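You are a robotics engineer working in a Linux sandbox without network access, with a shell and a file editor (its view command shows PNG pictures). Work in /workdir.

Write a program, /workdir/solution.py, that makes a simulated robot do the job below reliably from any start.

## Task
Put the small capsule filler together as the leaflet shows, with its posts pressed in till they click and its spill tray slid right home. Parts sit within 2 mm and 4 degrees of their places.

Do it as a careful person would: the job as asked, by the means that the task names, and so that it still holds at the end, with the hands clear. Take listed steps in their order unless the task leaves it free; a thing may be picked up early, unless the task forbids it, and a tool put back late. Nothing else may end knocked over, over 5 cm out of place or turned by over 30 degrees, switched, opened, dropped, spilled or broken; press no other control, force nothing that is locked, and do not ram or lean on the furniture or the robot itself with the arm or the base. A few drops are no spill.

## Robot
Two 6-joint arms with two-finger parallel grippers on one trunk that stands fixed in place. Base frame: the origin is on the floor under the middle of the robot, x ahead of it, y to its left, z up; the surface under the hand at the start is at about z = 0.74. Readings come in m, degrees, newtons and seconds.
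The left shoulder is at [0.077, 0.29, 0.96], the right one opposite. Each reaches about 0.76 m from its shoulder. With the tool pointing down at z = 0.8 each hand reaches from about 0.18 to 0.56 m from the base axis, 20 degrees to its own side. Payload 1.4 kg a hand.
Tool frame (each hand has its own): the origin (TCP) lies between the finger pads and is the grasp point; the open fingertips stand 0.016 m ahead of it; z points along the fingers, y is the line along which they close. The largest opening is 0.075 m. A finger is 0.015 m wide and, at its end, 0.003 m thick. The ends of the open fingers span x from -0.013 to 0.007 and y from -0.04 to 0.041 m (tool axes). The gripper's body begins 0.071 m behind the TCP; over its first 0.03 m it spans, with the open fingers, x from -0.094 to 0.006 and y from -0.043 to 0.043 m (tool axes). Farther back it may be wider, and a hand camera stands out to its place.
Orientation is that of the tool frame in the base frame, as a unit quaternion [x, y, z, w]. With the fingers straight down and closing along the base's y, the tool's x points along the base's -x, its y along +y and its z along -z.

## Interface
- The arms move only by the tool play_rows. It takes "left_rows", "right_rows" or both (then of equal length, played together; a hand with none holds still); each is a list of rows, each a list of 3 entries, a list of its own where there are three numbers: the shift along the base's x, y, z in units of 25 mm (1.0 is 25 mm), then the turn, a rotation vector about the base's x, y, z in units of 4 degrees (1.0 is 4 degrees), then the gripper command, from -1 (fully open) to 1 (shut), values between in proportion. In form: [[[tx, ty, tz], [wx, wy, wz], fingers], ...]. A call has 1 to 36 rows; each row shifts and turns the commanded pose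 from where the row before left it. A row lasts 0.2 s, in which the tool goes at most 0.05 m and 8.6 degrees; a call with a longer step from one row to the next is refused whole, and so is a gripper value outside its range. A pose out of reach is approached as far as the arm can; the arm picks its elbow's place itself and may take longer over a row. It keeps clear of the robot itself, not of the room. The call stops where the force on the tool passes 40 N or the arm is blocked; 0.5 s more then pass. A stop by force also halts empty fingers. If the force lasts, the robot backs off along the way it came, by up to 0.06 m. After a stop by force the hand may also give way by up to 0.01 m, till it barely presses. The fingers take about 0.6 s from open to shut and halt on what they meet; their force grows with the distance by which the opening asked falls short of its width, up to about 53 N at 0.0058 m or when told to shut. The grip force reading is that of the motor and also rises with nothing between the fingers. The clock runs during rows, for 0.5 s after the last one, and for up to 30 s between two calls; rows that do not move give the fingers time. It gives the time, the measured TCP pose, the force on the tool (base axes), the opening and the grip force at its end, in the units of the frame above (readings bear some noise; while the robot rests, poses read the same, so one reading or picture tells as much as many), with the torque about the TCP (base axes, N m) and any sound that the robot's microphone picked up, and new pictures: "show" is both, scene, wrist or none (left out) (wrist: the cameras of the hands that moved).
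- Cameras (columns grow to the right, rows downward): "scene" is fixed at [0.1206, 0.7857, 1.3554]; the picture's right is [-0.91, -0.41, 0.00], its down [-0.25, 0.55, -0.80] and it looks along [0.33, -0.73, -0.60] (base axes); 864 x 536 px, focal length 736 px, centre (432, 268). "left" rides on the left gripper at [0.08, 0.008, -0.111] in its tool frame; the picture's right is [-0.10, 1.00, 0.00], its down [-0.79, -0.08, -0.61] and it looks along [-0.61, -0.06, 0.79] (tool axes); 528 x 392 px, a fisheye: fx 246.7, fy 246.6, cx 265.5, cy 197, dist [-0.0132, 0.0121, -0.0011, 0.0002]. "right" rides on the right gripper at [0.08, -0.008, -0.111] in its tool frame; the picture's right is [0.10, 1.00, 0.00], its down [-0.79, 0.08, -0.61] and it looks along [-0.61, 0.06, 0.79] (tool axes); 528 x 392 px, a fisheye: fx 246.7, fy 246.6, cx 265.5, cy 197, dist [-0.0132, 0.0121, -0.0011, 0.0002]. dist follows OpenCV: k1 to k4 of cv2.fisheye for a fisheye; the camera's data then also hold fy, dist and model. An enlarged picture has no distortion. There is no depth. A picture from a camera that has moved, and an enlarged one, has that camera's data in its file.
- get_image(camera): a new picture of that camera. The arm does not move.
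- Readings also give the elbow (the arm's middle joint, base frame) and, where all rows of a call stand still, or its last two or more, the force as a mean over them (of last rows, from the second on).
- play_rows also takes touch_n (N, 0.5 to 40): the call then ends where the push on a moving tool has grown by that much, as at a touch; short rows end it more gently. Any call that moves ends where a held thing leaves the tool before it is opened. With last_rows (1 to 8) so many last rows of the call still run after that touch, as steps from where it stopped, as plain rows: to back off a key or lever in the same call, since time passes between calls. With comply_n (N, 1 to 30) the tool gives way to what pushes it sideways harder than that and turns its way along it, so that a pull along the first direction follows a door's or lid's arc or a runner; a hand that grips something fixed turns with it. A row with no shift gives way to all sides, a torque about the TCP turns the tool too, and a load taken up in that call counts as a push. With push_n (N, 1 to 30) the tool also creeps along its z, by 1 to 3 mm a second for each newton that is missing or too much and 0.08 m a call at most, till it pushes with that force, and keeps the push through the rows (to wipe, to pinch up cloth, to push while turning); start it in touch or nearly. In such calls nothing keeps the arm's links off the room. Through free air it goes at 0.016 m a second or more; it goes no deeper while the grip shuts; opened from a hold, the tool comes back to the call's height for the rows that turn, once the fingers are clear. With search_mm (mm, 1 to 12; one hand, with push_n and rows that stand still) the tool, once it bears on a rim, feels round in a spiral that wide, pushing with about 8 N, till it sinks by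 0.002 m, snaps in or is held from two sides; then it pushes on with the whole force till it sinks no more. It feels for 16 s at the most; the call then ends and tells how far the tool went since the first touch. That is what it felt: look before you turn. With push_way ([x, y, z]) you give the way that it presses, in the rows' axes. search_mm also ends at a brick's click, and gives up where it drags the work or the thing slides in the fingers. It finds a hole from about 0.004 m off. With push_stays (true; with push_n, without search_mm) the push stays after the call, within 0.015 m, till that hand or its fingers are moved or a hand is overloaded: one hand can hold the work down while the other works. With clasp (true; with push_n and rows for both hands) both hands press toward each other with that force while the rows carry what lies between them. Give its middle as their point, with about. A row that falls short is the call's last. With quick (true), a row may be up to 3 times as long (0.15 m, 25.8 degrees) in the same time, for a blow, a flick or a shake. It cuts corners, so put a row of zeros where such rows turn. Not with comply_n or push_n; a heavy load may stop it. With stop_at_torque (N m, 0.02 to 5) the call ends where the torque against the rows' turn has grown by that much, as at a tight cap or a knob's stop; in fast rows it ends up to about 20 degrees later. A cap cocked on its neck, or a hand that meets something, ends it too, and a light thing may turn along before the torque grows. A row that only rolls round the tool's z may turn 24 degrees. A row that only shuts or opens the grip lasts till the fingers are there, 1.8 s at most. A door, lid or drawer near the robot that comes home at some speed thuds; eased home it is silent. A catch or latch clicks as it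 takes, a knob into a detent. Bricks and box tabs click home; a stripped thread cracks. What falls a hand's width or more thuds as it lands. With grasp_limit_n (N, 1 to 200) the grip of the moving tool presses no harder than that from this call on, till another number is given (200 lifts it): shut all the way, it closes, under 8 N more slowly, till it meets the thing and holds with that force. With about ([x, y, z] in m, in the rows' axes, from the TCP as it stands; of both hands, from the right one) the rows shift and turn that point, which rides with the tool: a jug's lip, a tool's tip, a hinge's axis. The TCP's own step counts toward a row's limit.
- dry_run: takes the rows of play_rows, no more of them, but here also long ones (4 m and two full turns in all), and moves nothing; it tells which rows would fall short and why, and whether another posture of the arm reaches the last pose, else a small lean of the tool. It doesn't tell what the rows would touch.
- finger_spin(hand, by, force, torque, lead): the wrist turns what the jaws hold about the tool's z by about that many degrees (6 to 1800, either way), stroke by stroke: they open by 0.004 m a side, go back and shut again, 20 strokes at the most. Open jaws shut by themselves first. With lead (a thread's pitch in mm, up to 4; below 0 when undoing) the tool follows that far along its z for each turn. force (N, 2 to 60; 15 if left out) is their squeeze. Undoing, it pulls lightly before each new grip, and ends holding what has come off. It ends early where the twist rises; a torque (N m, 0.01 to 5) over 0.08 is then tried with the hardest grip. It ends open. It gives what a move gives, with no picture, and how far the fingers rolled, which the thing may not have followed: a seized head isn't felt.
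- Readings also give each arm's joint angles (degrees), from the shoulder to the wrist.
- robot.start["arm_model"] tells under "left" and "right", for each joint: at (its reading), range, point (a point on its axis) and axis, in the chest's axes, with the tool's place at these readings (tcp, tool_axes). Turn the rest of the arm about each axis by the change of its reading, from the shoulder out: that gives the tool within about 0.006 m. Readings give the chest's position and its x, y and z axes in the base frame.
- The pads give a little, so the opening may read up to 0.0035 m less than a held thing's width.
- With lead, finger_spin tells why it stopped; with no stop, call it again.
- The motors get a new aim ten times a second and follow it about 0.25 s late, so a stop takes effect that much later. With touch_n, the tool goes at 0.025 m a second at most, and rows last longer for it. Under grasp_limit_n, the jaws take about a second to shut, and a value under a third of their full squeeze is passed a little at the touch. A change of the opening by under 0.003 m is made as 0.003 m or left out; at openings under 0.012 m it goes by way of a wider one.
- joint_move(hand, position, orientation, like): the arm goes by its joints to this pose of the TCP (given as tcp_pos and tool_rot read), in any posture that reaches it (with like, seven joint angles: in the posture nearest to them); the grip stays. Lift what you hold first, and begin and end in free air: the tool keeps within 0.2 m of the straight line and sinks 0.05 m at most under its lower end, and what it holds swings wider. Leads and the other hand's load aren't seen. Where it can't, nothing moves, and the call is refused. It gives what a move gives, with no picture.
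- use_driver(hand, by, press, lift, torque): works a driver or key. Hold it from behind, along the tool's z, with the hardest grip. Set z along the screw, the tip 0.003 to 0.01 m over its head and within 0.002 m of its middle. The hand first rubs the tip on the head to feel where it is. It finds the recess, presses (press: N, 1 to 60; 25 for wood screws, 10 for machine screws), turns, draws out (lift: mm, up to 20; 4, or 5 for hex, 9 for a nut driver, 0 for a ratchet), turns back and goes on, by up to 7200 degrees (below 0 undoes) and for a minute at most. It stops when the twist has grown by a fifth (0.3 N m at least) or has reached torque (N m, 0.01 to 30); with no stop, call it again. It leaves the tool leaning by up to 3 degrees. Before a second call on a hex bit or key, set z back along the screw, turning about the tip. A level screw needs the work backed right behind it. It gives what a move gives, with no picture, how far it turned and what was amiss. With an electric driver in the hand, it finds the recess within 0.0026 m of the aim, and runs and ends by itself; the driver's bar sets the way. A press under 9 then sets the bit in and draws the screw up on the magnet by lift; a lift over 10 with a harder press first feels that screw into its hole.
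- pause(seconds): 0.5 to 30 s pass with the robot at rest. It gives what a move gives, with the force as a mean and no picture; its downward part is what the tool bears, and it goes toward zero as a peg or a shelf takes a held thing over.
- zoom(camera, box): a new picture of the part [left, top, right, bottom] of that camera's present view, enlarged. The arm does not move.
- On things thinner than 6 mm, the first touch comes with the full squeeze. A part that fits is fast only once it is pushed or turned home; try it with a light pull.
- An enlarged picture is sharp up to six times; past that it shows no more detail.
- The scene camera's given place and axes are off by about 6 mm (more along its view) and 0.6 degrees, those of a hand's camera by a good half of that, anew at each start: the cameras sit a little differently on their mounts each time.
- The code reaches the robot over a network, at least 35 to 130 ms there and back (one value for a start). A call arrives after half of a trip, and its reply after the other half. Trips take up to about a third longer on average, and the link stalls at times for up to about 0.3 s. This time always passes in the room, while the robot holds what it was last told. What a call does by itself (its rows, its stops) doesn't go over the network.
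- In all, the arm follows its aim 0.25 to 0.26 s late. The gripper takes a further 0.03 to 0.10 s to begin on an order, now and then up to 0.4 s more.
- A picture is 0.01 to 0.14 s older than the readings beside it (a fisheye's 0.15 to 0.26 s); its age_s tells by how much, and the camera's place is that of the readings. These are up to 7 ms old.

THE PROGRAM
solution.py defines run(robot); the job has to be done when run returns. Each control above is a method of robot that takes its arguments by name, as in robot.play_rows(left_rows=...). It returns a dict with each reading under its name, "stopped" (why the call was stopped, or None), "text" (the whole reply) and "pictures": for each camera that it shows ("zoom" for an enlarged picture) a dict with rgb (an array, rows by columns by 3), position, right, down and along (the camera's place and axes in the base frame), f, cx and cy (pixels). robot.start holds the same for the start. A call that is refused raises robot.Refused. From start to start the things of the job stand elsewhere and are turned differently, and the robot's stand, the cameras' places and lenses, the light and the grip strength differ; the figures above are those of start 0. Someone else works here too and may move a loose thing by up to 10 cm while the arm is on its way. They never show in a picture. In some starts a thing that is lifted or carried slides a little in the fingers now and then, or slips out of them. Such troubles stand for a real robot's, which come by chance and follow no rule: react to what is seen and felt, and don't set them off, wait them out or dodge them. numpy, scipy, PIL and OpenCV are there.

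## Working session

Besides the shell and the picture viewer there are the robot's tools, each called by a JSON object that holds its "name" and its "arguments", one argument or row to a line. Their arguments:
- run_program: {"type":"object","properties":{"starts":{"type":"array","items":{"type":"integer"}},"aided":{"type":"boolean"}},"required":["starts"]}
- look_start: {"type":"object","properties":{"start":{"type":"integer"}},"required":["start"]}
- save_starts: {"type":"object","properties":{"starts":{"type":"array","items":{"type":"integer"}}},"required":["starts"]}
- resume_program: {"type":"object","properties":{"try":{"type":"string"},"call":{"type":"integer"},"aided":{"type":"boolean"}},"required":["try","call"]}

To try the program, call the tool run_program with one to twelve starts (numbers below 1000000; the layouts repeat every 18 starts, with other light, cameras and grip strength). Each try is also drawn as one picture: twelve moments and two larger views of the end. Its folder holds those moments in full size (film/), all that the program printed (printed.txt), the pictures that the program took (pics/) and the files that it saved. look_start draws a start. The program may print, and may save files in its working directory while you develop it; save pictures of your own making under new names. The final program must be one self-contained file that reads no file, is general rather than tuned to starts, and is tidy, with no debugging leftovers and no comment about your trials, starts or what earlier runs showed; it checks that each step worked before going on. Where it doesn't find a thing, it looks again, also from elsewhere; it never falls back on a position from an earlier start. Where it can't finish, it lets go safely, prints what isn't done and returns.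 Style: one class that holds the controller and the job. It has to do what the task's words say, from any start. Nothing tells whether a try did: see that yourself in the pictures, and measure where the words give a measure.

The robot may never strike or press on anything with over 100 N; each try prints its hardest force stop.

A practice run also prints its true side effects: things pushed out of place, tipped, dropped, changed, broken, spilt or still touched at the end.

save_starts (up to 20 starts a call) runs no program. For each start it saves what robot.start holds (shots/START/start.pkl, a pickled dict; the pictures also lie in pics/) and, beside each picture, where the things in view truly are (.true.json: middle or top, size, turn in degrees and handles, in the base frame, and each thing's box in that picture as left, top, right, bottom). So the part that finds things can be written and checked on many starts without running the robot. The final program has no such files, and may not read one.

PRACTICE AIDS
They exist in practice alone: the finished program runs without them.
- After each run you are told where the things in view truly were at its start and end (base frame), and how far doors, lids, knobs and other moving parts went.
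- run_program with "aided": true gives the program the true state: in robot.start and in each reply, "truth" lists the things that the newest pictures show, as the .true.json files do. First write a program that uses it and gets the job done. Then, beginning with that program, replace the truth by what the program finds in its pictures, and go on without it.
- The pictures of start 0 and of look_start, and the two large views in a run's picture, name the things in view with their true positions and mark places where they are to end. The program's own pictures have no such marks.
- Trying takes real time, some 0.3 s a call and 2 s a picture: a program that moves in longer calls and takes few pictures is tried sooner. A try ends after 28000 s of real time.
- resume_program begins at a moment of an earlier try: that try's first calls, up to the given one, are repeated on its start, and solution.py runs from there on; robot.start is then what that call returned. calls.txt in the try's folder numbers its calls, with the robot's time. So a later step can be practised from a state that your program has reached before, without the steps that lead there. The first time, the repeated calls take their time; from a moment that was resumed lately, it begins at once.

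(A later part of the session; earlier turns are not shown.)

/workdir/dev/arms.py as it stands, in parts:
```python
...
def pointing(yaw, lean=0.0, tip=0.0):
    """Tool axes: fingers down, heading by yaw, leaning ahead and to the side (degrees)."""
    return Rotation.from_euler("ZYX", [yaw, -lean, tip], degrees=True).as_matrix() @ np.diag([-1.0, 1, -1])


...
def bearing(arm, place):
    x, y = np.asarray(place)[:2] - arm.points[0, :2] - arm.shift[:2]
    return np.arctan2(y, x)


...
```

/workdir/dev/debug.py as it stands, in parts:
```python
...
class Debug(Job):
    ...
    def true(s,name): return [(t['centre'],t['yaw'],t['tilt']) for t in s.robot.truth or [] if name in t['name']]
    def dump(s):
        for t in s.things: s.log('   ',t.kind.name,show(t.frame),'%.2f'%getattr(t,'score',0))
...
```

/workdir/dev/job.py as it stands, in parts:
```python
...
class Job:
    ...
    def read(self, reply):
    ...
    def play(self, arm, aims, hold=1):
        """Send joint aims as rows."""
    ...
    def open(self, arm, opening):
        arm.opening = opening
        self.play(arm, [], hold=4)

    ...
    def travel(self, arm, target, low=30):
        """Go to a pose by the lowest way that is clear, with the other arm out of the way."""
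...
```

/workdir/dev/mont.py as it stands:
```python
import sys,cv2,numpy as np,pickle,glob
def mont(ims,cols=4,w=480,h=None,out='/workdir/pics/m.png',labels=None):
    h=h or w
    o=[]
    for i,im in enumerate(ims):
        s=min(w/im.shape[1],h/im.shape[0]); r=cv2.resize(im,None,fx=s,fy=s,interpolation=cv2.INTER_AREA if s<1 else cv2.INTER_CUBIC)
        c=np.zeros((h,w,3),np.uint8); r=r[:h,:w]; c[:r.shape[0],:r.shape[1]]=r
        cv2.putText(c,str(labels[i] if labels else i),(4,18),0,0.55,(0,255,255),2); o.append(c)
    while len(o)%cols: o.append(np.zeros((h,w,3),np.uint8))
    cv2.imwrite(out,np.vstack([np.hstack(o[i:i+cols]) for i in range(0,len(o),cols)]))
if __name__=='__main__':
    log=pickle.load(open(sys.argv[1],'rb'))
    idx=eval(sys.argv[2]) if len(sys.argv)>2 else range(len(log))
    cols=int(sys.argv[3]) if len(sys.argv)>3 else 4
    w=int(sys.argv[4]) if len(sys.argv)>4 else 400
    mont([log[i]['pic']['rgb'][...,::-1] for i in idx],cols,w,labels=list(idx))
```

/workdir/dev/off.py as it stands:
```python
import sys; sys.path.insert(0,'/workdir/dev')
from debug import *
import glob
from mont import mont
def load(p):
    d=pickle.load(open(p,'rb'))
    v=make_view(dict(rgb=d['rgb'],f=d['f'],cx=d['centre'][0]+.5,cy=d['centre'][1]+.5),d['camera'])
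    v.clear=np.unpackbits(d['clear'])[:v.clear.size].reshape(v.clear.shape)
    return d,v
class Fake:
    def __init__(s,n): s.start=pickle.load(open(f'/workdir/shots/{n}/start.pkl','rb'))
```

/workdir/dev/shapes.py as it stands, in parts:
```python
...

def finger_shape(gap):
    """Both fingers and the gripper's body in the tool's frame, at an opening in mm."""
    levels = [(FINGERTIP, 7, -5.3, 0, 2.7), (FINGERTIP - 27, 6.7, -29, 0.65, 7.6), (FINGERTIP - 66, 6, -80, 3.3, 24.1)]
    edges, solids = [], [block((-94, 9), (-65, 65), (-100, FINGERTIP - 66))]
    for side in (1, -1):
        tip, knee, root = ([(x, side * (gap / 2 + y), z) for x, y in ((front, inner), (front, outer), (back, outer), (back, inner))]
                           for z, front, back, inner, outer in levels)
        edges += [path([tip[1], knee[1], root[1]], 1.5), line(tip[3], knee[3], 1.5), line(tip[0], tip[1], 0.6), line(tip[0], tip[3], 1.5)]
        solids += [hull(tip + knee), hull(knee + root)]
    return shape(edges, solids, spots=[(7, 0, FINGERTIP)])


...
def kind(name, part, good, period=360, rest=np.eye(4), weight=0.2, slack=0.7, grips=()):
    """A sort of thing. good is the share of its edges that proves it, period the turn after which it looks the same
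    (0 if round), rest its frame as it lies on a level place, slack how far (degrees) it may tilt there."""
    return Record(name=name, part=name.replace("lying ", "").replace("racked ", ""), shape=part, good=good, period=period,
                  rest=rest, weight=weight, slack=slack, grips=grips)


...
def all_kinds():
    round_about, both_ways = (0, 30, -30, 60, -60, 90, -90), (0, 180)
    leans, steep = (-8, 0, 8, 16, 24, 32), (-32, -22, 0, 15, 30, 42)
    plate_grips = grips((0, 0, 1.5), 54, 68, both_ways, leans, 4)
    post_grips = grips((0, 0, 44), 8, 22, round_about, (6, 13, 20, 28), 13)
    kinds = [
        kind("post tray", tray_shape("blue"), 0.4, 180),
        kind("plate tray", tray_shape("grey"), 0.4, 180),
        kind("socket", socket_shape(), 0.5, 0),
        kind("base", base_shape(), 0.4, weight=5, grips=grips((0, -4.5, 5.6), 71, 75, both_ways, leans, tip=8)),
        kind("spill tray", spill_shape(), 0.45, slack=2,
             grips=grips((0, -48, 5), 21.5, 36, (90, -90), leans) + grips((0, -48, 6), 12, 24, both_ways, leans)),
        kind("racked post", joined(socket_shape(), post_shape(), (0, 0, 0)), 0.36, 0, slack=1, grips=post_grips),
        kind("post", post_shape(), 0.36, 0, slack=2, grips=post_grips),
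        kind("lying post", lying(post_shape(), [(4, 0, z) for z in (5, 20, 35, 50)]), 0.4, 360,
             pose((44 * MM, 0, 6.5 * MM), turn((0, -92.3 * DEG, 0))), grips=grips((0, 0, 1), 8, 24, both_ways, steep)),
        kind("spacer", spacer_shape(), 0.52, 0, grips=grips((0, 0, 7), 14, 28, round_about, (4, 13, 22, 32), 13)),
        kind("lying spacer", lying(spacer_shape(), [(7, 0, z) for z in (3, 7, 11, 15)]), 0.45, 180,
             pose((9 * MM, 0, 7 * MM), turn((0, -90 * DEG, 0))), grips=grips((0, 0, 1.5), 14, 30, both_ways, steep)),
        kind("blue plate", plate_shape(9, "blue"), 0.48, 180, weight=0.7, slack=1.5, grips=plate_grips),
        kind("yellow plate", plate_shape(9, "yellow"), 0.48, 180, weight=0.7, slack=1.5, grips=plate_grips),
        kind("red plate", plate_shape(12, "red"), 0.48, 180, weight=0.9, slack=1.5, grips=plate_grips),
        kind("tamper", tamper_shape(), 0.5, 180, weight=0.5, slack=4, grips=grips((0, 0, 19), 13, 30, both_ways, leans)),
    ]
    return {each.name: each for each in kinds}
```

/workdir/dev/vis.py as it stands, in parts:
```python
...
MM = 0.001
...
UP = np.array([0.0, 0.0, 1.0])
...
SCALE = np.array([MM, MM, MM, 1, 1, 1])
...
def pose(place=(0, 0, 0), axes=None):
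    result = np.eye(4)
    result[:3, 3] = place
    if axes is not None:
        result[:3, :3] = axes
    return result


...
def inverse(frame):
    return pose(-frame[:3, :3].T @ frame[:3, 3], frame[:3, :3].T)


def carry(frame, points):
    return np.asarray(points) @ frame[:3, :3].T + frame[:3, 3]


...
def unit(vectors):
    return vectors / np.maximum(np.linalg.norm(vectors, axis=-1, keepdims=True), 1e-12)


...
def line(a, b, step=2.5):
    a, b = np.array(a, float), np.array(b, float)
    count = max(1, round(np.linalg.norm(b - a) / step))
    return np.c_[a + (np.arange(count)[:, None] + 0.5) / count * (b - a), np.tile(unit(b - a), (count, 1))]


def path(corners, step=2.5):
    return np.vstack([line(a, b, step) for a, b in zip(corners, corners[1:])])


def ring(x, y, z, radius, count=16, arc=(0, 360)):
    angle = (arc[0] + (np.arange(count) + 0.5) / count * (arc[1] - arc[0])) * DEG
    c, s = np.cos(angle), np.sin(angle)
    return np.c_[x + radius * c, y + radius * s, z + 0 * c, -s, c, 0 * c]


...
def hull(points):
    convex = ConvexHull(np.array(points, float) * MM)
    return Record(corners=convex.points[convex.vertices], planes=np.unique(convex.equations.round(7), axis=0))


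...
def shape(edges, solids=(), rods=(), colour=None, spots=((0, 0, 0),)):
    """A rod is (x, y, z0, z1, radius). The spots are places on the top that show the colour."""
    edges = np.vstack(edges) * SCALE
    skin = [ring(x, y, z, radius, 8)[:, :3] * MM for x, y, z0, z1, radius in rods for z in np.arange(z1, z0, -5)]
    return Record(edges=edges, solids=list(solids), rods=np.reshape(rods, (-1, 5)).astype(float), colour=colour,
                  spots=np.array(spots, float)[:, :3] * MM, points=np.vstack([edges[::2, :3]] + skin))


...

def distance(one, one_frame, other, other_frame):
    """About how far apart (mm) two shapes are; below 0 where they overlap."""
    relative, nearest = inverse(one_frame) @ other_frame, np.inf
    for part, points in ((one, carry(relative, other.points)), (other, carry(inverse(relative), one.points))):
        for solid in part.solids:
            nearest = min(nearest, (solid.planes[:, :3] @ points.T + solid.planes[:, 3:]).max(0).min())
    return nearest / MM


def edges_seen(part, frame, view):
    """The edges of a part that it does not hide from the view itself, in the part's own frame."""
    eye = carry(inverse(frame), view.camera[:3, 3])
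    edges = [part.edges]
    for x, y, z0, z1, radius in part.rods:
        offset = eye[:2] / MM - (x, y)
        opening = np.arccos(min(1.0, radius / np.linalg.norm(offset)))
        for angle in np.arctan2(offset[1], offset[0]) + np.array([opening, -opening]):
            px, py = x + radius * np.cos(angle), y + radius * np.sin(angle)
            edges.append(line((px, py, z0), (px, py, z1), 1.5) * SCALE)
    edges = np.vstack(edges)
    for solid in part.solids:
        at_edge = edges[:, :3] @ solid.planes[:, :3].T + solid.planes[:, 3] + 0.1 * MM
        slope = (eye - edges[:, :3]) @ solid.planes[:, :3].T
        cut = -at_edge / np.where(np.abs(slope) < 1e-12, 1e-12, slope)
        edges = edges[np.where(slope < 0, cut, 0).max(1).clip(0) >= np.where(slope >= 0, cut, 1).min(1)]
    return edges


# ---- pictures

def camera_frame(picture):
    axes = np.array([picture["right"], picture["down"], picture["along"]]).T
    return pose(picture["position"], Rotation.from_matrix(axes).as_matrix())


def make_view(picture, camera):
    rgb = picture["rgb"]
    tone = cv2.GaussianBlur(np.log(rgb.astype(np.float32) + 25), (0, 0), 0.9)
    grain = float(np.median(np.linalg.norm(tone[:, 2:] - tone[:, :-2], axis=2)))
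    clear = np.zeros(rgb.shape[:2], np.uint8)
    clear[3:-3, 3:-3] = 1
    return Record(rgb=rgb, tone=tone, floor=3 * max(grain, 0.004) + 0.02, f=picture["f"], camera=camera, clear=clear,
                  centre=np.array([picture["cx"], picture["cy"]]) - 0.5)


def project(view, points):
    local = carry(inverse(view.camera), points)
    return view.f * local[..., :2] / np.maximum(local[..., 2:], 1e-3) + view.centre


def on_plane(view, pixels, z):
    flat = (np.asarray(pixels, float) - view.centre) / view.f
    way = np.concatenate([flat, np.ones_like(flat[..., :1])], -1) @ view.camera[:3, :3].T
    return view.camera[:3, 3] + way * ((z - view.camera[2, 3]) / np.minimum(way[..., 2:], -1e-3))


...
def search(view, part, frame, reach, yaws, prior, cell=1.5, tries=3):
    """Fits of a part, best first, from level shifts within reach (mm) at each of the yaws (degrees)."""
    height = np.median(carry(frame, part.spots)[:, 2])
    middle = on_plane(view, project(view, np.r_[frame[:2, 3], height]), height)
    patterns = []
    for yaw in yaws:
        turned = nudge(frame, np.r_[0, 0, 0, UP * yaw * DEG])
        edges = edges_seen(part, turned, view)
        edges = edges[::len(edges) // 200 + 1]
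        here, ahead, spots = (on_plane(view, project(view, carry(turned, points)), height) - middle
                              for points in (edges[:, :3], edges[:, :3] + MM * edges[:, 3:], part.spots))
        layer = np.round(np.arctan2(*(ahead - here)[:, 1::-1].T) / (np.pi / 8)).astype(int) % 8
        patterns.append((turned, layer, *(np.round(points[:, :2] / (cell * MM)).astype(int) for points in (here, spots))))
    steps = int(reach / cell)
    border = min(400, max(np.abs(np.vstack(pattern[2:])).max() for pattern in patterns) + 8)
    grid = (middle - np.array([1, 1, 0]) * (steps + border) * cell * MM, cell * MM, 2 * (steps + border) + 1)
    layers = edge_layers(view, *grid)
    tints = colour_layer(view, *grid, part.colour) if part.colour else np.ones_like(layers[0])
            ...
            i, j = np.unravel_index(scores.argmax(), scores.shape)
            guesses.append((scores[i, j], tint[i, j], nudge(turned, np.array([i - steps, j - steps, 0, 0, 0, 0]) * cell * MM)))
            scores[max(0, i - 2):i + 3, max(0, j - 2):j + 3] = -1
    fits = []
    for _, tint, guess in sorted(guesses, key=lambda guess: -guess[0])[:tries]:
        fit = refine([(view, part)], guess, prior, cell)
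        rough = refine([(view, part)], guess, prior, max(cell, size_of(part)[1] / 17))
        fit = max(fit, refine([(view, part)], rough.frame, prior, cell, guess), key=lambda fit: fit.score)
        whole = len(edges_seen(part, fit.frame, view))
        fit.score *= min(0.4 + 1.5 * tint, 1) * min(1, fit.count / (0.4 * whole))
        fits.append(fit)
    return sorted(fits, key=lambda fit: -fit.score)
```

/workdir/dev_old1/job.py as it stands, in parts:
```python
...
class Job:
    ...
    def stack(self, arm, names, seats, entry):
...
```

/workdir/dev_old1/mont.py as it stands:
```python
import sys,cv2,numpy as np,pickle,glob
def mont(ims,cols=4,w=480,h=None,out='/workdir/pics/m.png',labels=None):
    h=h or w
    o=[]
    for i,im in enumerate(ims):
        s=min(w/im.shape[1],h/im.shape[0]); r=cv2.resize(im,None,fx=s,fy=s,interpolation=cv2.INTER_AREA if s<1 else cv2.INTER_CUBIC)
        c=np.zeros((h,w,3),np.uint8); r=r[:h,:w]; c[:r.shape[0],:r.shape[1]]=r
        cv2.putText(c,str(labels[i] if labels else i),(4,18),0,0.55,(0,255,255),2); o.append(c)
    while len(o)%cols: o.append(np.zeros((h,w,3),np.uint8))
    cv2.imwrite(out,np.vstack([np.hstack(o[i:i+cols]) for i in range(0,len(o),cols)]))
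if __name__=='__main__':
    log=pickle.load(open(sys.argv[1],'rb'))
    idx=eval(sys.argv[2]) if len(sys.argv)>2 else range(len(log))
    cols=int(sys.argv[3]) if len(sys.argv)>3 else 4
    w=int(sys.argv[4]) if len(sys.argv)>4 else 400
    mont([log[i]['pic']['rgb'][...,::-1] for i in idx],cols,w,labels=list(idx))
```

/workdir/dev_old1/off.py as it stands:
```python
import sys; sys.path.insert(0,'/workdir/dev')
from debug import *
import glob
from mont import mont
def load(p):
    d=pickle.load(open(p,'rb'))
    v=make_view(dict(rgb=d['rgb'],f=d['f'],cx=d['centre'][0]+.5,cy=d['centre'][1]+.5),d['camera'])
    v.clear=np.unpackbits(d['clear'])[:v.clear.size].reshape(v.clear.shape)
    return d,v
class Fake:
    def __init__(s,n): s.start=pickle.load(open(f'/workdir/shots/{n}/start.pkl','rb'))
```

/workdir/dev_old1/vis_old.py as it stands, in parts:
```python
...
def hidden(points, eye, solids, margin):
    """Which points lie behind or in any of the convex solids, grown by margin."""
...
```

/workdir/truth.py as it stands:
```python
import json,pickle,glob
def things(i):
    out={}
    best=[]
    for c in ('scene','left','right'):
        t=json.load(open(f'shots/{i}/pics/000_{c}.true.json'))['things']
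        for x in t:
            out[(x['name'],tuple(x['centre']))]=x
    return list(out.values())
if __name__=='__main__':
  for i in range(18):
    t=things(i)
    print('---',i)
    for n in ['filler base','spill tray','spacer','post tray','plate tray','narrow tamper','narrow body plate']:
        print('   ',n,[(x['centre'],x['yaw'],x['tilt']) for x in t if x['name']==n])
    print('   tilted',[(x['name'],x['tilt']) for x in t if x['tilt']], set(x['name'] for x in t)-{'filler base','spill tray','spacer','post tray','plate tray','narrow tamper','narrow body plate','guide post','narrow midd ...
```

View /workdir/pics/m.png

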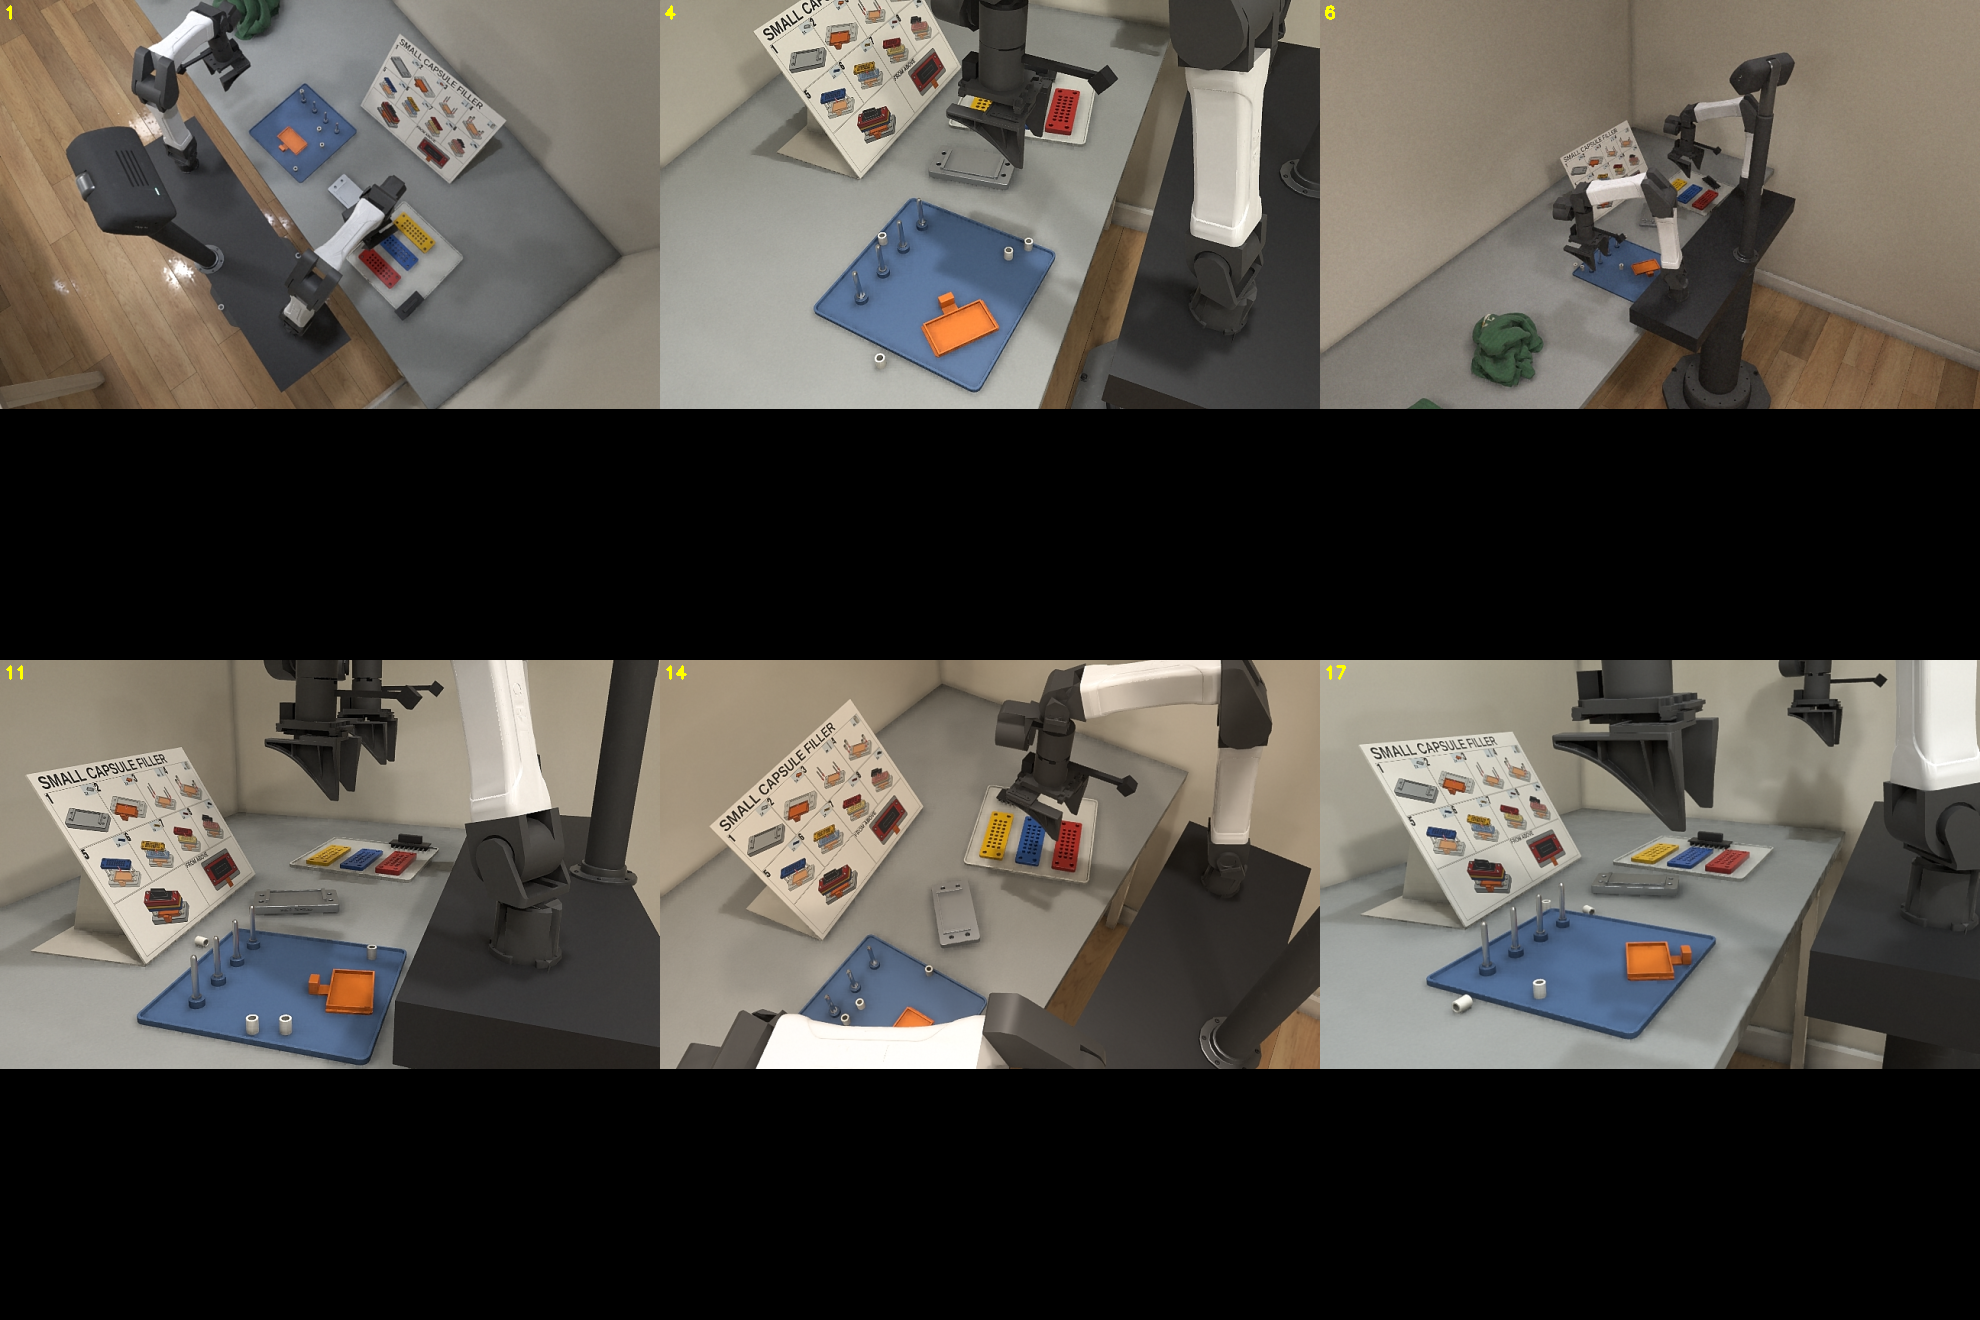

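```bash
cd /workdir && python3 - <<'E'
import sys; sys.path.insert(0,'dev')
from off import *
from truth import things
P={11:[(191,397),(335,296),(34,151),(237,115)],17:[(191,348),(343,259),(51,112),(253,94)],14:[(212,365),(344,192),(66,217),(250,52)],1:[(473,137),(589,240),(521,45),(665,158)]}
for n,px in P.items():
    p=Fake(n).start['pictures']['scene']; v=make_view(p,camera_frame(p))
    T=np.array([t['centre'][:2] for t in things(n) if t['name'] in('post tray','plate tray')]); c=T.mean(0)
    print(n,c,T[:,0],(on_plane(v,px[:2],TABLE)[:,:2]-c).round(3).tolist(),[ (on_plane(v,px[2:],TABLE+h)[:,:2]-c).round(3).tolist() for h in (0.2,0.24)])
E
```

```text
11 [ 0.37 -0.05] [0.35 0.4 ] [[0.189, 0.308], [0.19, -0.044]] [[[0.729, -0.025], [0.781, -0.693]], [[0.486, 0.192], [0.526, -0.318]]]
17 [0.48 0.05] [0.46 0.5 ] [[0.22, 0.233], [0.272, -0.193]] [[[1.341, -0.504], [1.561, -1.617]], [[0.796, -0.076], [0.947, -0.837]]]
14 [ 0.47 -0.05] [0.47 0.46] [[0.219, 0.197], [0.286, -0.222]] [[[0.441, 0.195], [0.515, -0.268]], [[0.394, 0.212], [0.463, -0.224]]]
1 [ 0.45 -0.05] [0.46 0.45] [[0.218, 0.242], [0.283, -0.171]] [[[0.39, 0.296], [0.471, -0.142]], [[0.366, 0.276], [0.445, -0.149]]]
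```

```bash
cd /workdir && python3 - <<'E'
import sys; sys.path.insert(0,'dev')
from off import *
for a,b in [('11',50),('11',51),('11',55),('17',53),('17',75),('17',76),('1',103),('1',155),('1',190),('1',200)]:
    d,v=load(f'runs/023_start{a}/dbg/{b:03d}.pkl'); c=carry(inverse(v.camera),d['frame'][:3,3]); print(a,b,d['name'],v.rgb.shape,round(v.f),v.centre,(c/MM).round())
E
ls runs/023_start17/pics | sed -n 1,6p; f=$(ls runs/023_start17/pics/*.json | sed -n 70p); cat $f | head -c 900; awk -F'[][]' '$2>=569 && $2<=590' runs/023_start1/log.txt | cut -c1-150
```

```text
11 50 held spill tray (528, 528, 3) 442 [402.8 313.8] [-46. -16. 161.]
11 51 assembly (528, 528, 3) 190 [406.3 406.3] [-105.  -37.  188.]
11 55 assembly (528, 528, 3) 179 [382.9 382.9] [-93. -25. 179.]
17 53 assembly (528, 528, 3) 551 [235.4 113. ] [ 11.  41. 245.]
17 75 held spill tray (528, 528, 3) 440 [399.9 312.3] [-46. -15. 160.]
17 76 assembly (528, 528, 3) 123 [263.3 263.3] [-98. -23. 171.]
1 103 assembly (528, 528, 3) 212 [453.3 453.3] [-72. -88. 186.]
1 155 assembly (528, 528, 3) 330 [460.1 384.5] [-66. -61. 221.]
1 190 spacer (528, 528, 3) 419 [250.3 501.2] [   9. -125.  266.]
1 200 assembly (528, 528, 3) 378 [477.1 359.9] [-65. -54. 216.]
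000_left.json
000_left.png
000_right.json
000_right.png
000_scene.json
000_scene.png
{"position": [0.2574, 0.0324, 0.8734], "right": [-0.5954, 0.8029, -0.0283], "down": [0.5154, 0.4088, 0.7532], "along": [0.6163, 0.4339, -0.6572], "f": 440.4, "cx": 401.6, "cy": 312.8, "age_s": 0.182}[569] #246 set tamper 0.66 (403.0 -41.0 797.2 yaw -142.9 tilt 1.7) 142
[569] lies [-0.47  0.28 -1.14 -1.1  -0.75 -0.  ]
[569] saved all
[569] cpu 192 real 715 sim 1049
[572] #247 assembly 0.49 (400.7 -40.7 739.7 yaw -143.4 tilt 1.1) 781
[573] #248 set spill tray 0.35 (400.6 -40.6 755.9 yaw -142.9 tilt 0.4) 475
[575] #249 assembly 0.51 (401.8 -40.9 739.5 yaw -143.1 tilt 0.6) 652
[576] #250 set spill tray 0.31 (401.7 -41.6 756.0 yaw -143.1 tilt 0.5) 505
[578] #251 assembly 0.57 (401.7 -41.6 739.5 yaw -143.4 tilt 1.1) 609
[579] #252 set spill tray 0.30 (402.4 -41.7 755.8 yaw -142.9 tilt 0.5) 507
[581] #253 spill tray 0.17 0.17 0.14 0.13 0.13 (270.5 274.5 745.6 yaw -81.2 tilt 1.2) 507
[583] #254 spill tray 0.23 0.22 0.22 0.12 0.12 (185.6 213.0 737.1 yaw 179.4 tilt 0.5) 466
[585] #255 spill tray 0.10 0.10 0.09 0.09 0.09 (339.4 317.1 742.9 yaw -170.9 tilt 4.3) 465
[587] #256 spill tray 0.21 0.21 0.15 0.15 0.14 (421.9 9.7 743.8 yaw -51.5 tilt 3.3) 491
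[589] #257 spill tray 0.23 0.17 0.14 0.14 0.13 (209.1 383.2 756.0 yaw 90.0 tilt 4.1) 444
```

```bash
cd /workdir && cp -r dev dev_old2 && python3 - <<'E'
import re
def sub(path,a,b,n=1):
    s=open(path).read(); assert s.count(a)>=1,(path,a[:60]); assert n==0 or s.count(a)==n,(s.count(a),a[:60]); open(path,'w').write(s.replace(a,b))
def between(path,a,b,new):
    s=open(path).read(); i=s.index(a); j=s.index(b,i); open(path,'w').write(s[:i]+new+s[j:])
V='dev/vis.py'
between(V,'def edges_seen(','# ---- pictures','''def hidden(points, eye, part, frame, margin=-0.1):
    """Which points a part at a frame, taken a margin (mm) bigger, hides from an eye."""
    points, eye, result = carry(inverse(frame), points), carry(inverse(frame), eye), np.zeros(len(points), bool)
    for solid in part.solids:
        at_point = points @ solid.planes[:, :3].T + solid.planes[:, 3] - margin * MM
        slope = (eye - points) @ solid.planes[:, :3].T
        cut = -at_point / np.where(np.abs(slope) < 1e-12, 1e-12, slope)
        result |= np.where(slope < 0, cut, 0).max(1).clip(0) < np.where(slope >= 0, cut, 1).min(1)
    return result


def edges_seen(part, frame, view):
    """The edges of a part, in its own frame, that neither it nor one of the view's screens hides."""
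    eye, edges = view.camera[:3, 3], [part.edges]
    for x, y, z0, z1, radius in part.rods:
        offset = carry(inverse(frame), eye)[:2] / MM - (x, y)
        opening = np.arccos(min(1.0, radius / np.linalg.norm(offset)))
        for angle in np.arctan2(offset[1], offset[0]) + np.array([opening, -opening]):
            px, py = x + radius * np.cos(angle), y + radius * np.sin(angle)
            edges.append(line((px, py, z0), (px, py, z1), 1.5) * SCALE)
    edges = np.vstack(edges)
    edges = edges[~hidden(carry(frame, edges[:, :3]), eye, part, frame)]
    for screen in view.screens:
        edges = edges[~hidden(carry(frame, edges[:, :3]), eye, screen.shape, screen.frame, 0.8)]
    return edges


''')
sub(V,'''centre=np.array([picture["cx"], picture["cy"]]) - 0.5)''','''centre=np.array([picture["cx"], picture["cy"]]) - 0.5, screens=[])''')
sub(V,'''def project(view, points):''','''def zoom_box(lens, points):
    """The box of a fisheye picture whose enlargement shows some points, given in the camera's frame."""
    flat = (points[:, :2] / np.maximum(points[:, 2:], 1e-3)).clip(-2, 2)
    grid = np.stack(np.meshgrid(*np.linspace(flat.min(0), flat.max(0), 5).T), -1)
    pixels = (lens["cx"], lens["cy"]) + lens["f"] * np.arctan(np.linalg.norm(grid, axis=-1, keepdims=True)) * unit(grid)
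    low, high = np.array([pixels[:, 0, 0].max(), pixels[0, :, 1].max()]), np.array([pixels[:, -1, 0].min(), pixels[-1, :, 1].min()])
    middle, half = (low + high) / 2, np.maximum((high - low) / 2, 20)
    return [int(value) for value in np.clip(np.r_[middle - half, middle + half], (0, 0, 40, 40), (488, 352, 528, 392))]


def project(view, points):''')
sub(V,'''def distance(one,''','''def extent(part, frame, margin):
    """Points round a shape at a frame, a margin (mm) out."""
    points = carry(frame, part.points)
    return np.vstack([points + step * margin * MM for step in np.vstack([ring(0, 0, 0, 1, 8)[:, :3], 0.3 * UP, -0.3 * UP])])


def distance(one,''')
sub(V,'''        edges = edges[::len(edges) // 200 + 1]
''','''        if len(edges) < 10:
            return [Record(frame=frame, score=0.0, count=0)]
        edges = edges[::len(edges) // 200 + 1]
''')
sub(V,'''        whole = len(edges_seen(part, fit.frame, view))
        fit.score *= min(0.4 + 1.5 * tint, 1) * min(1, fit.count / (0.4 * whole))''','''        whole = len(edges_seen(part, fit.frame, view))
        fit.score *= min(0.4 + 1.5 * tint, 1) * min(1, fit.count / (0.4 * whole + 1))''')

S='dev/shapes.py'
sub(S,'''def finger_shape(gap):''','''def leaflet_shape():
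    """The room that is left to the leaflet, which leans back behind the two trays."""
    corners = [(x + back, y, z) for x, y in ((-28, 250), (28, -220)) for back, z in ((0, 0), (150, 260), (200, 0))]
    return shape([path(corners, 50)], [hull(corners)])


def finger_shape(gap):''')
sub(S,'''        kind("socket",''','''        kind("leaflet", leaflet_shape(), 1),
        kind("socket",''')
E
cat > dev/ed.py <<'E'
def sub(path,a,b,n=1):
    s=open(path).read(); assert s.count(a)>=1,(path,a[:60]); assert n==0 or s.count(a)==n,(s.count(a),a[:60]); open(path,'w').write(s.replace(a,b))
def between(path,a,b,new):
    s=open(path).read(); i=s.index(a); j=s.index(b,i+1); open(path,'w').write(s[:i]+new+s[j:])
V,S,A,J,D=('/workdir/dev/%s.py'%n for n in('vis','shapes','arms','job','debug'))
E
python3 - <<'E'
import pickle
s=pickle.load(open('/workdir/shots/0/start.pkl','rb')); print(s['arm_model']['left']['range'])
import json
print(json.load(open('/workdir/shots/0/pics/000_scene.true.json'))['things'][:3])
E
```

```text
[[-148.0, 173.0], [-88.0, 118.0], [0.0, 0.0], [2.0, 175.0], [-88.0, 88.0], [2.0, 178.0], [-118.0, 118.0]]
[{'name': 'filler base', 'centre': [0.363, 0.0, 0.751], 'size': [0.152, 0.08, 0.022], 'yaw': 171.0, 'tilt': 0, 'foot_top_z': [0.74, 0.762], 'box': [444, 230, 567, 300]}, {'name': 'spill tray', 'centre': [0.31, 0.252, 0.753], 'size': [0.1, 0.082, 0.018], 'yaw': -77.0, 'tilt': 0, 'foot_top_z': [0.744, 0.762], 'box': [430, 364, 513, 439]}, {'name': 'spacer', 'centre': [0.505, 0.239, 0.753], 'size': [0.014, 0.014, 0.018], 'yaw': -165.0, 'tilt': 0, 'foot_top_z': [0.744, 0.762], 'box': [321, 332, 334, 351]}]
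```

```bash
cd /workdir && python3 - <<'E'
import re,numpy as np,collections
rows=[];tr=[]
for n in (1,2,3,9,11,17):
    L=open(f'runs/023_start{n}/log.txt').read().split('\n'); cur=[]
    for i,l in enumerate(L):
        m=re.match(r'\[\d+\] trim (\d+) \[(.*)\]',l)
        if m:
            if m.group(1)=='0': cur=[]
            cur.append(np.linalg.norm(np.array(m.group(2).split(),float)))
        m=re.match(r'\[(\d+)\] lined up \[(.*)\]',l)
        if m and 'lowered' in L[i+1]:
            a=np.array(m.group(2).split(),float); m2=re.match(r'.*lowered (\S+) \[(.*)\]',L[i+1]); b=np.array(m2.group(2).split(),float); h=float(m2.group(1))
            if h<0: continue
            rows.append(np.r_[len(cur),a[2]-h-11.5,b[:2]-a[:2],b[2]-h]); tr.append(cur)
            print(n,m.group(1),h,len(cur),'%.1f'%(a[2]-h-11.5),(b[:2]-a[:2]).round(1),'%.1f'%(b[2]-h),'*' if b[2]-h>4 else '',end=' | ' if len(rows)%3 else '\n')
print()
for k in range(8): print(k,sum(len(c)>k for c in tr),np.median([c[k] for c in tr if len(c)>k]).round(2))
E
```

```text
1 149 2.0 2 -1.4 [-0.4 -0. ] 0.3  | 1 180 2.0 8 2.4 [-0.6  0.2] 0.9  | 1 210 2.0 7 6.8 [0.1 2.2] 7.3 *
1 219 2.0 2 1.2 [0.5 1.2] 6.6 * | 1 246 2.0 4 1.8 [-0.2  0.6] 0.5  | 1 264 2.0 8 4.6 [0.8 0.7] 0.7 
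1 283 2.0 8 1.1 [-0.1  3.5] 2.3  | 1 318 24.0 5 2.4 [0.5 3. ] 8.1 * | 1 328 24.0 3 0.2 [ 0.3 -0.5] 1.2 
1 354 46.0 2 -0.9 [-0.8  2.6] 8.4 * | 1 363 46.0 2 1.1 [-0.1 -0.3] 1.3  | 1 389 24.0 2 1.4 [0.2 0.4] 1.5 
1 449 46.0 4 -1.2 [-1.4 -0.5] -0.2  | 1 473 28.0 1 0.3 [-0.1 -0.6] 1.4  | 1 501 19.0 6 2.4 [0.1 0.8] 2.6 
1 528 10.0 4 2.6 [ 0.1 -0.6] 4.9 * | 1 561 2.0 6 0.4 [-0.8 -0.9] 1.0  | 2 144 2.0 1 -1.1 [0.5 2.9] 7.3 *
2 156 2.0 5 0.1 [0.3 0.3] -1.3  | 2 180 2.0 1 -1.0 [-0.3  0.3] -0.2  | 2 210 2.0 7 1.6 [0.5 0.5] 7.0 *
2 221 2.0 4 -1.1 [-1.   0.4] -1.0  | 2 258 2.0 8 0.8 [ 0.  -0.4] -0.7  | 2 270 2.0 2 0.8 [-2.1  0.3] 1.5 
2 296 24.0 1 2.2 [-1.2 -0. ] 1.2  | 2 319 46.0 1 -1.0 [-0.3 -0.1] -1.4  | 2 359 24.0 8 8.2 [0.1 0.9] 2.2 
2 391 24.0 2 0.5 [ 0.4 -0.2] 0.6  | 2 420 28.0 3 0.6 [0.5 0. ] 0.0  | 2 447 19.0 5 -0.4 [-0.4  0.4] 0.0 
2 473 10.0 3 1.1 [0.1 0.9] 2.3  | 2 498 2.0 2 1.3 [-0.8  0. ] -0.2  | 3 153 2.0 6 -0.3 [-0.6 -0.6] -0.1 
3 166 2.0 7 2.5 [-0.8 -0.2] -0.1  | 3 192 2.0 2 -1.8 [0.2 1. ] 7.7 * | 3 204 2.0 5 0.4 [ 0.3 -0.3] 7.0 *
3 212 2.0 1 1.2 [-0.6  0.1] 0.5  | 3 240 2.0 2 -1.0 [-0.6  0.3] -0.1  | 3 265 2.0 4 4.3 [ 0.2 -1.4] -0.8 
3 311 2.0 3 -0.9 [ 0.  -0.3] -0.4  | 3 328 2.0 1 -0.7 [0.3 0.7] -0.6  | 9 173 2.0 3 -0.0 [-0.9 -2. ] 1.1 
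9 206 2.0 8 0.2 [-0.2 -0.2] 8.2 * | 9 218 2.0 5 0.8 [-0.4  1.5] 7.8 * | 9 234 2.0 8 1.9 [-1.5  0.9] 8.0 *
9 245 2.0 4 3.0 [0.9 1.6] 8.3 * | 9 259 2.0 7 1.9 [ 1.  -0.9] 7.8 * | 9 272 2.0 6 2.4 [-0.2  1.8] 8.7 *
9 285 2.0 6 0.2 [-1.6 -0.7] -0.9  | 9 318 2.0 8 5.6 [-0.5 -1.2] 7.1 * | 9 332 2.0 7 1.4 [ 1.  -0.9] -0.6 
9 360 2.0 6 0.8 [-0.4  0.2] 0.7  | 9 376 2.0 6 -0.7 [0.5 0.6] 2.8  | 9 385 2.0 3 0.3 [0.5 1.4] 4.4 *
9 400 2.0 5 1.2 [-0.6  1.5] 5.0 * | 9 415 2.0 8 9.7 [ 0.3 -0.6] 0.8  | 9 463 46.0 7 2.1 [-0.9  0.7] 0.1 
9 487 24.0 1 0.4 [-0.1 -0.5] 0.8  | 9 520 24.0 8 2.1 [-0.2  0.2] -0.9  | 9 546 4.0 3 -0.4 [0.2 0.8] 5.8 *
9 581 28.0 6 1.2 [ 0.5 -0.3] -0.1  | 9 612 19.0 4 0.9 [ 1.1 -1.8] 1.3  | 9 640 10.0 4 3.1 [-0.4 -1.1] 0.5 
9 667 2.0 4 0.3 [-0.6 -0.6] -0.7  | 17 263 2.0 8 4.2 [-0.3  0.5] 0.0  | 17 289 2.0 3 1.9 [-0.7 -0.8] 2.2 
17 319 2.0 6 4.4 [-1.5  0.6] 3.3  | 17 353 2.0 8 3.7 [-0.6  0.8] 0.9  | 17 385 46.0 5 0.4 [-0.3 -0.3] -1.4 
17 417 24.0 6 1.1 [-0.9  0.8] 1.7  | 
0 70 1.3
1 62 1.13
2 52 1.03
3 44 1.0
4 35 1.01
5 28 1.11
6 18 1.3
7 12 1.07
```

```bash
cd /workdir && grep -h "trim" runs/023_start9/log.txt runs/023_start17/log.txt | awk '{if($3==0){if(n>=7)print s; s="";n=0} $1="";$2="";$3=""; s=s $0; n++}' | sed 's/  */ /g' | cut -c1-170 | head -16; awk -F'[][]' '$2>=195 && $2<=290' runs/023_start9/log.txt | cut -c1-130 | grep -v "trim\|slid?\|in hand" | head -50
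```

```text
 [ 0.94 -1.42] [-1.52 -0.32] [-1.7 0.33] [-2.68 0.82] [-2.94 1.09] [-2.96 1.5 ] [-2.81 1.6 ] [-2.54 1.7 ]
 [ 0.33 -0.43] [-1.6 0.18] [-2.35 0.27] [-1.56 0.29] [-1.11 1.17] [-0.41 0.65] [-1.06 1.24] [-0.69 0.83]
 [-1.86 -0.16] [-1.58 -0.35] [-0.21 -1.67] [ 0.31 -0.85] [ 0.93 -1.6 ] [ 0.38 -1.23] [-1.09 0.67] [-1. 1.73]
 [-2.38 -0.2 ] [-2.08 0.86] [-0.2 0.98] [-1.02 0.37] [-1.4 1.38] [-1.21 1.11] [-0.62 -0.07]
 [-0.53 -0.54] [-0.56 -2.02] [-0.51 -1.19] [-0.56 -2.6 ] [-0.29 -3.05] [ 0.14 -1.97] [-0.37 -1.88] [ 0.33 -1. ]
 [ 0.76 -2.03] [ 0.48 -1.29] [ 1.25 -2.34] [ 0.42 -1.04] [-1.68 1.02] [ 0.73 -2.25] [-0.7 0.39]
 [-1.57 0.01] [-0.62 1.24] [-1.46 1.25] [-0.42 1.38] [ 0.91 -0.77] [-0.79 1.94] [ 1.59 -1.32] [0.55 0.42]
 [1.5 0.58] [0.85 0.46] [-0.02 1.05] [ 0.69 -0.53] [0.02 0.72] [-0.75 1.67] [0.44 0.17]
 [-0.95 0.38] [-0.6 -1. ] [-0.96 -0.33] [-0.95 0.54] [-1.46 0.34] [-0.97 0.75] [-1.29 0.55] [-0.59 -0.41]
 [0.53 1.78] [0.28 0.66] [0.1 0.81] [-0.91 0.41] [-0.56 0.61] [-1.14 1.06] [-0.49 0.77] [-0.6 0.36]
 [-1.41 2.82] [0.39 0.72] [-1.08 1.36] [-1.63 2.22] [-0.28 0.71] [0.17 1.1 ] [1.27 0.37] [-0.89 1.09]
 [-0.31 0.85] [ 1.17 -1.1 ] [ 0.96 -0.64] [ 0.37 -0.76] [-2.27 1.73] [ 1.15 -0.78] [ 0.35 -0.85] [ 0.78 -0.6 ]
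[195] #82 assembly 0.58 (340.5 -84.1 739.9 yaw -138.3 tilt 0.8) 1369
[197] #83 held post 0.68 (376.2 -30.3 759.1 yaw -48.4 tilt 1.2) 81
[198] #84 assembly 0.61 (340.9 -84.0 739.7 yaw -138.2 tilt 0.6) 1251
[206] lined up [ 0.18  1.97 13.75  0.87 -1.2  -0.1 ]
[207] lowered 2.0 [ 0.03  1.72 10.19  0.94 -1.29 -0.03]
[208] wiggled [ 0.63  1.61 10.88  0.92 -1.44  0.19]
[209] #85 held post 0.66 (377.1 -32.3 755.8 yaw -48.0 tilt 2.2) 81
[210] #86 assembly 0.61 (342.0 -83.2 739.7 yaw -138.0 tilt 0.6) 1252
[210] STUCK [ 2.04  1.7  10.67  0.8  -1.4  -0.  ]
[213] #87 held post 0.65 (377.1 -30.3 758.9 yaw -48.0 tilt 0.9) 81
[214] #88 assembly 0.60 (340.9 -83.7 739.8 yaw -138.3 tilt 0.6) 1248
[218] lined up [ 0.31 -0.27 14.34  0.14 -0.68  0.4 ]
[219] lowered 2.0 [-0.13  1.2   9.83  0.44 -0.63  0.42]
[220] wiggled [-1.3  -0.56  7.52  0.24 -0.44  0.4 ]
[221] #89 held post 0.61 (377.2 -29.2 752.6 yaw -47.9 tilt 1.2) 81
[222] #90 assembly 0.60 (341.8 -83.0 739.7 yaw -138.2 tilt 0.5) 1200
[222] STUCK [-0.17 -0.48  7.5   0.15 -0.63  0.25]
[225] #91 held post 0.67 (378.8 -29.3 759.0 yaw -48.1 tilt 0.6) 81
[226] #92 assembly 0.60 (340.9 -84.0 739.7 yaw -138.3 tilt 0.6) 1230
[234] lined up [ 0.1   1.34 15.44  0.12 -0.8   0.12]
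[235] lowered 2.0 [-1.37  2.21 10.03  0.33 -0.9   0.13]
[236] wiggled [-1.53  1.92 10.71  0.36 -0.95  0.15]
[237] #93 held post 0.67 (379.0 -31.1 755.6 yaw -48.1 tilt 1.6) 81
[238] #94 assembly 0.60 (342.4 -82.3 739.9 yaw -138.1 tilt 0.6) 1243
[238] STUCK [ 0.67  2.41 10.36  0.34 -0.95 -0.07]
[241] #95 held post 0.68 (376.9 -30.8 760.3 yaw -48.0 tilt 0.7) 81
[242] #96 assembly 0.60 (340.8 -83.8 739.7 yaw -138.3 tilt 0.6) 1275
[245] lined up [-0.13 -0.16 16.54 -0.02 -0.94  0.5 ]
[246] lowered 2.0 [ 0.73  1.4  10.29  0.1  -0.99  0.53]
[247] wiggled [ 0.72  2.66 10.59  0.39 -1.14  0.57]
[248] #97 held post 0.63 (377.7 -33.0 755.6 yaw -47.7 tilt 1.8) 81
[249] #98 assembly 0.61 (342.0 -82.8 739.8 yaw -138.1 tilt 0.5) 1268
[249] STUCK [ 2.27  2.87 10.4   0.37 -1.21  0.36]
[252] #99 held post 0.66 (378.2 -30.2 761.0 yaw -48.0 tilt 1.0) 81
[253] #100 assembly 0.60 (341.1 -84.0 740.3 yaw -138.3 tilt 0.6) 1267
[259] lined up [-0.35  0.42 15.4  -0.08 -1.3   0.55]
[260] lowered 2.0 [ 0.68 -0.49  9.77 -0.24 -1.4   0.62]
[261] wiggled [ 0.09 -0.69  9.97 -0.24 -1.22  0.94]
[262] #101 held post 0.65 (376.3 -30.3 755.5 yaw -47.4 tilt 1.8) 81
[263] #102 assembly 0.60 (342.3 -83.0 739.6 yaw -138.1 tilt 0.5) 1250
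[263] STUCK [ 1.61 -0.43 10.49 -0.2  -1.31  0.7 ]
[266] #103 held post 0.66 (378.6 -30.1 759.4 yaw -48.2 tilt 0.9) 81
[267] #104 assembly 0.60 (340.9 -83.6 739.1 yaw -138.4 tilt 0.6) 1251
[272] lined up [ 0.43  0.62 15.94  0.17 -1.08  0.33]
[273] lowered 2.0 [ 0.27  2.37 10.72  0.15 -1.19  0.31]
[274] wiggled [-0.13  2.4  11.22  0.29 -1.16  0.07]
[275] #105 held post 0.66 (378.4 -32.0 755.7 yaw -48.3 tilt 1.7) 81
[276] #106 assembly 0.61 (342.3 -82.8 739.8 yaw -138.1 tilt 0.6) 1248
[276] STUCK [ 1.34  2.39 10.56  0.24 -1.14 -0.19]
[279] #107 held post 0.67 (380.4 -28.5 760.1 yaw -48.3 tilt 0.7) 81
```

```bash
cd /workdir && grep -n "saved" runs/023_start9/log.txt | head -5; cat > solution.py <<'E'
import sys; sys.path.insert(0,'/workdir/dev_old2')
from debug import *
@guard
def run(robot):
    s=Debug.load(robot,'023_start9/step2'); arm=s.left
    s.travel(arm,pose((0.40,0.10,0.87),pointing(bearing(arm,(0.40,0.10))/DEG+20,13)))
    out=[]
    for j in range(6):
        a0=arm.aim.copy(); d=0.2 if j>2 else 0.12; n=6 if j in(0,3,4,5) else 10
        seq=list(range(1,n+1))+list(range(n-1,-n-1,-1))+list(range(-n+1,n+1))
        if j in(0,): d=0.12
        for k in seq:
            a=a0.copy(); a[j]+=k*d*DEG; s.play(arm,[a],hold=1); out.append((j,arm.aim.copy(),arm.joints.copy()))
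        s.play(arm,[a0],hold=1)
    for k in range(6):
        s.play(arm,[],hold=3); out.append((6,arm.aim.copy(),arm.joints.copy()))
    pickle.dump((out,arm.bias,arm.friction),open('hyst.pkl','wb'))
E
```

```text
63:[78] saved survey
92:[114] saved step0
137:[155] saved step1
168:[181] saved step2
302:[293] saved step3
```

{"name": "resume_program", "arguments": {
  "try": "023_start9",
  "call": 181,
  "aided": true
}}

```text
start 9: the program ran to its end; ended at 570 s after 233 calls; force stops 0; side effects: none; picture: runs/024_start9/film.png
truly, at the start (base frame, m): filler base middle [0.463, -0.085, 0.751], turned -53.0 degrees; spill tray middle [0.336, 0.168, 0.753], turned -83.0 degrees; spacer middle [0.318, 0.279, 0.753], turned 10.0 degrees; spacer middle [0.352, 0.086, 0.753], turned 81.0 degrees; spacer middle [0.435, 0.19, 0.753], turned -110.0 degrees; spacer middle [0.56, 0.205, 0.746], turned -82.0 degrees; narrow body plate middle [0.389, -0.337, 0.748], turned -91.0 degrees; narrow middle plate middle [0.471, -0.339, 0.748], turned -91.0 degrees; narrow capping plate middle [0.307, -0.336, 0.75], turned -91.0 degrees; narrow tamper middle [0.465, -0.458, 0.761], turned -162.0 degrees; guide post middle [0.473, 0.269, 0.777], turned -83.0 degrees; guide post middle [0.48, 0.213, 0.777], turned -83.0 degrees; guide post middle [0.486, 0.158, 0.777], turned -83.0 degrees; guide post middle [0.493, 0.102, 0.777], turned -83.0 degrees; plate tray middle [0.389, -0.373, 0.744], turned -91.0 degrees; post tray middle [0.399, 0.175, 0.747], turned -83.0 degrees
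truly, at the end (base frame, m): filler base middle [0.342, -0.08, 0.751], turned -138.0 degrees; spill tray middle [0.334, -0.069, 0.765], turned -138.0 degrees; spacer middle [0.318, 0.279, 0.753], turned 10.0 degrees; spacer middle [0.352, 0.086, 0.753], turned 81.0 degrees; spacer middle [0.435, 0.19, 0.753], turned -110.0 degrees; spacer middle [0.56, 0.205, 0.746], turned -82.0 degrees; narrow body plate middle [0.389, -0.337, 0.748], turned -91.0 degrees; narrow middle plate middle [0.471, -0.339, 0.748], turned -91.0 degrees; narrow capping plate middle [0.307, -0.336, 0.75], turned -91.0 degrees; narrow tamper middle [0.465, -0.458, 0.761], turned -162.0 degrees; guide post middle [0.473, 0.269, 0.777], turned -83.0 degrees; guide post middle [0.48, 0.213, 0.777], turned -83.0 degrees; guide post middle [0.486, 0.158, 0.777], turned -83.0 degrees; guide post middle [0.286, -0.109, 0.78], turned -104.0 degrees; post tray middle [0.399, 0.175, 0.747], turned -83.0 degrees; plate tray middle [0.389, -0.373, 0.744], turned -91.0 degrees
```

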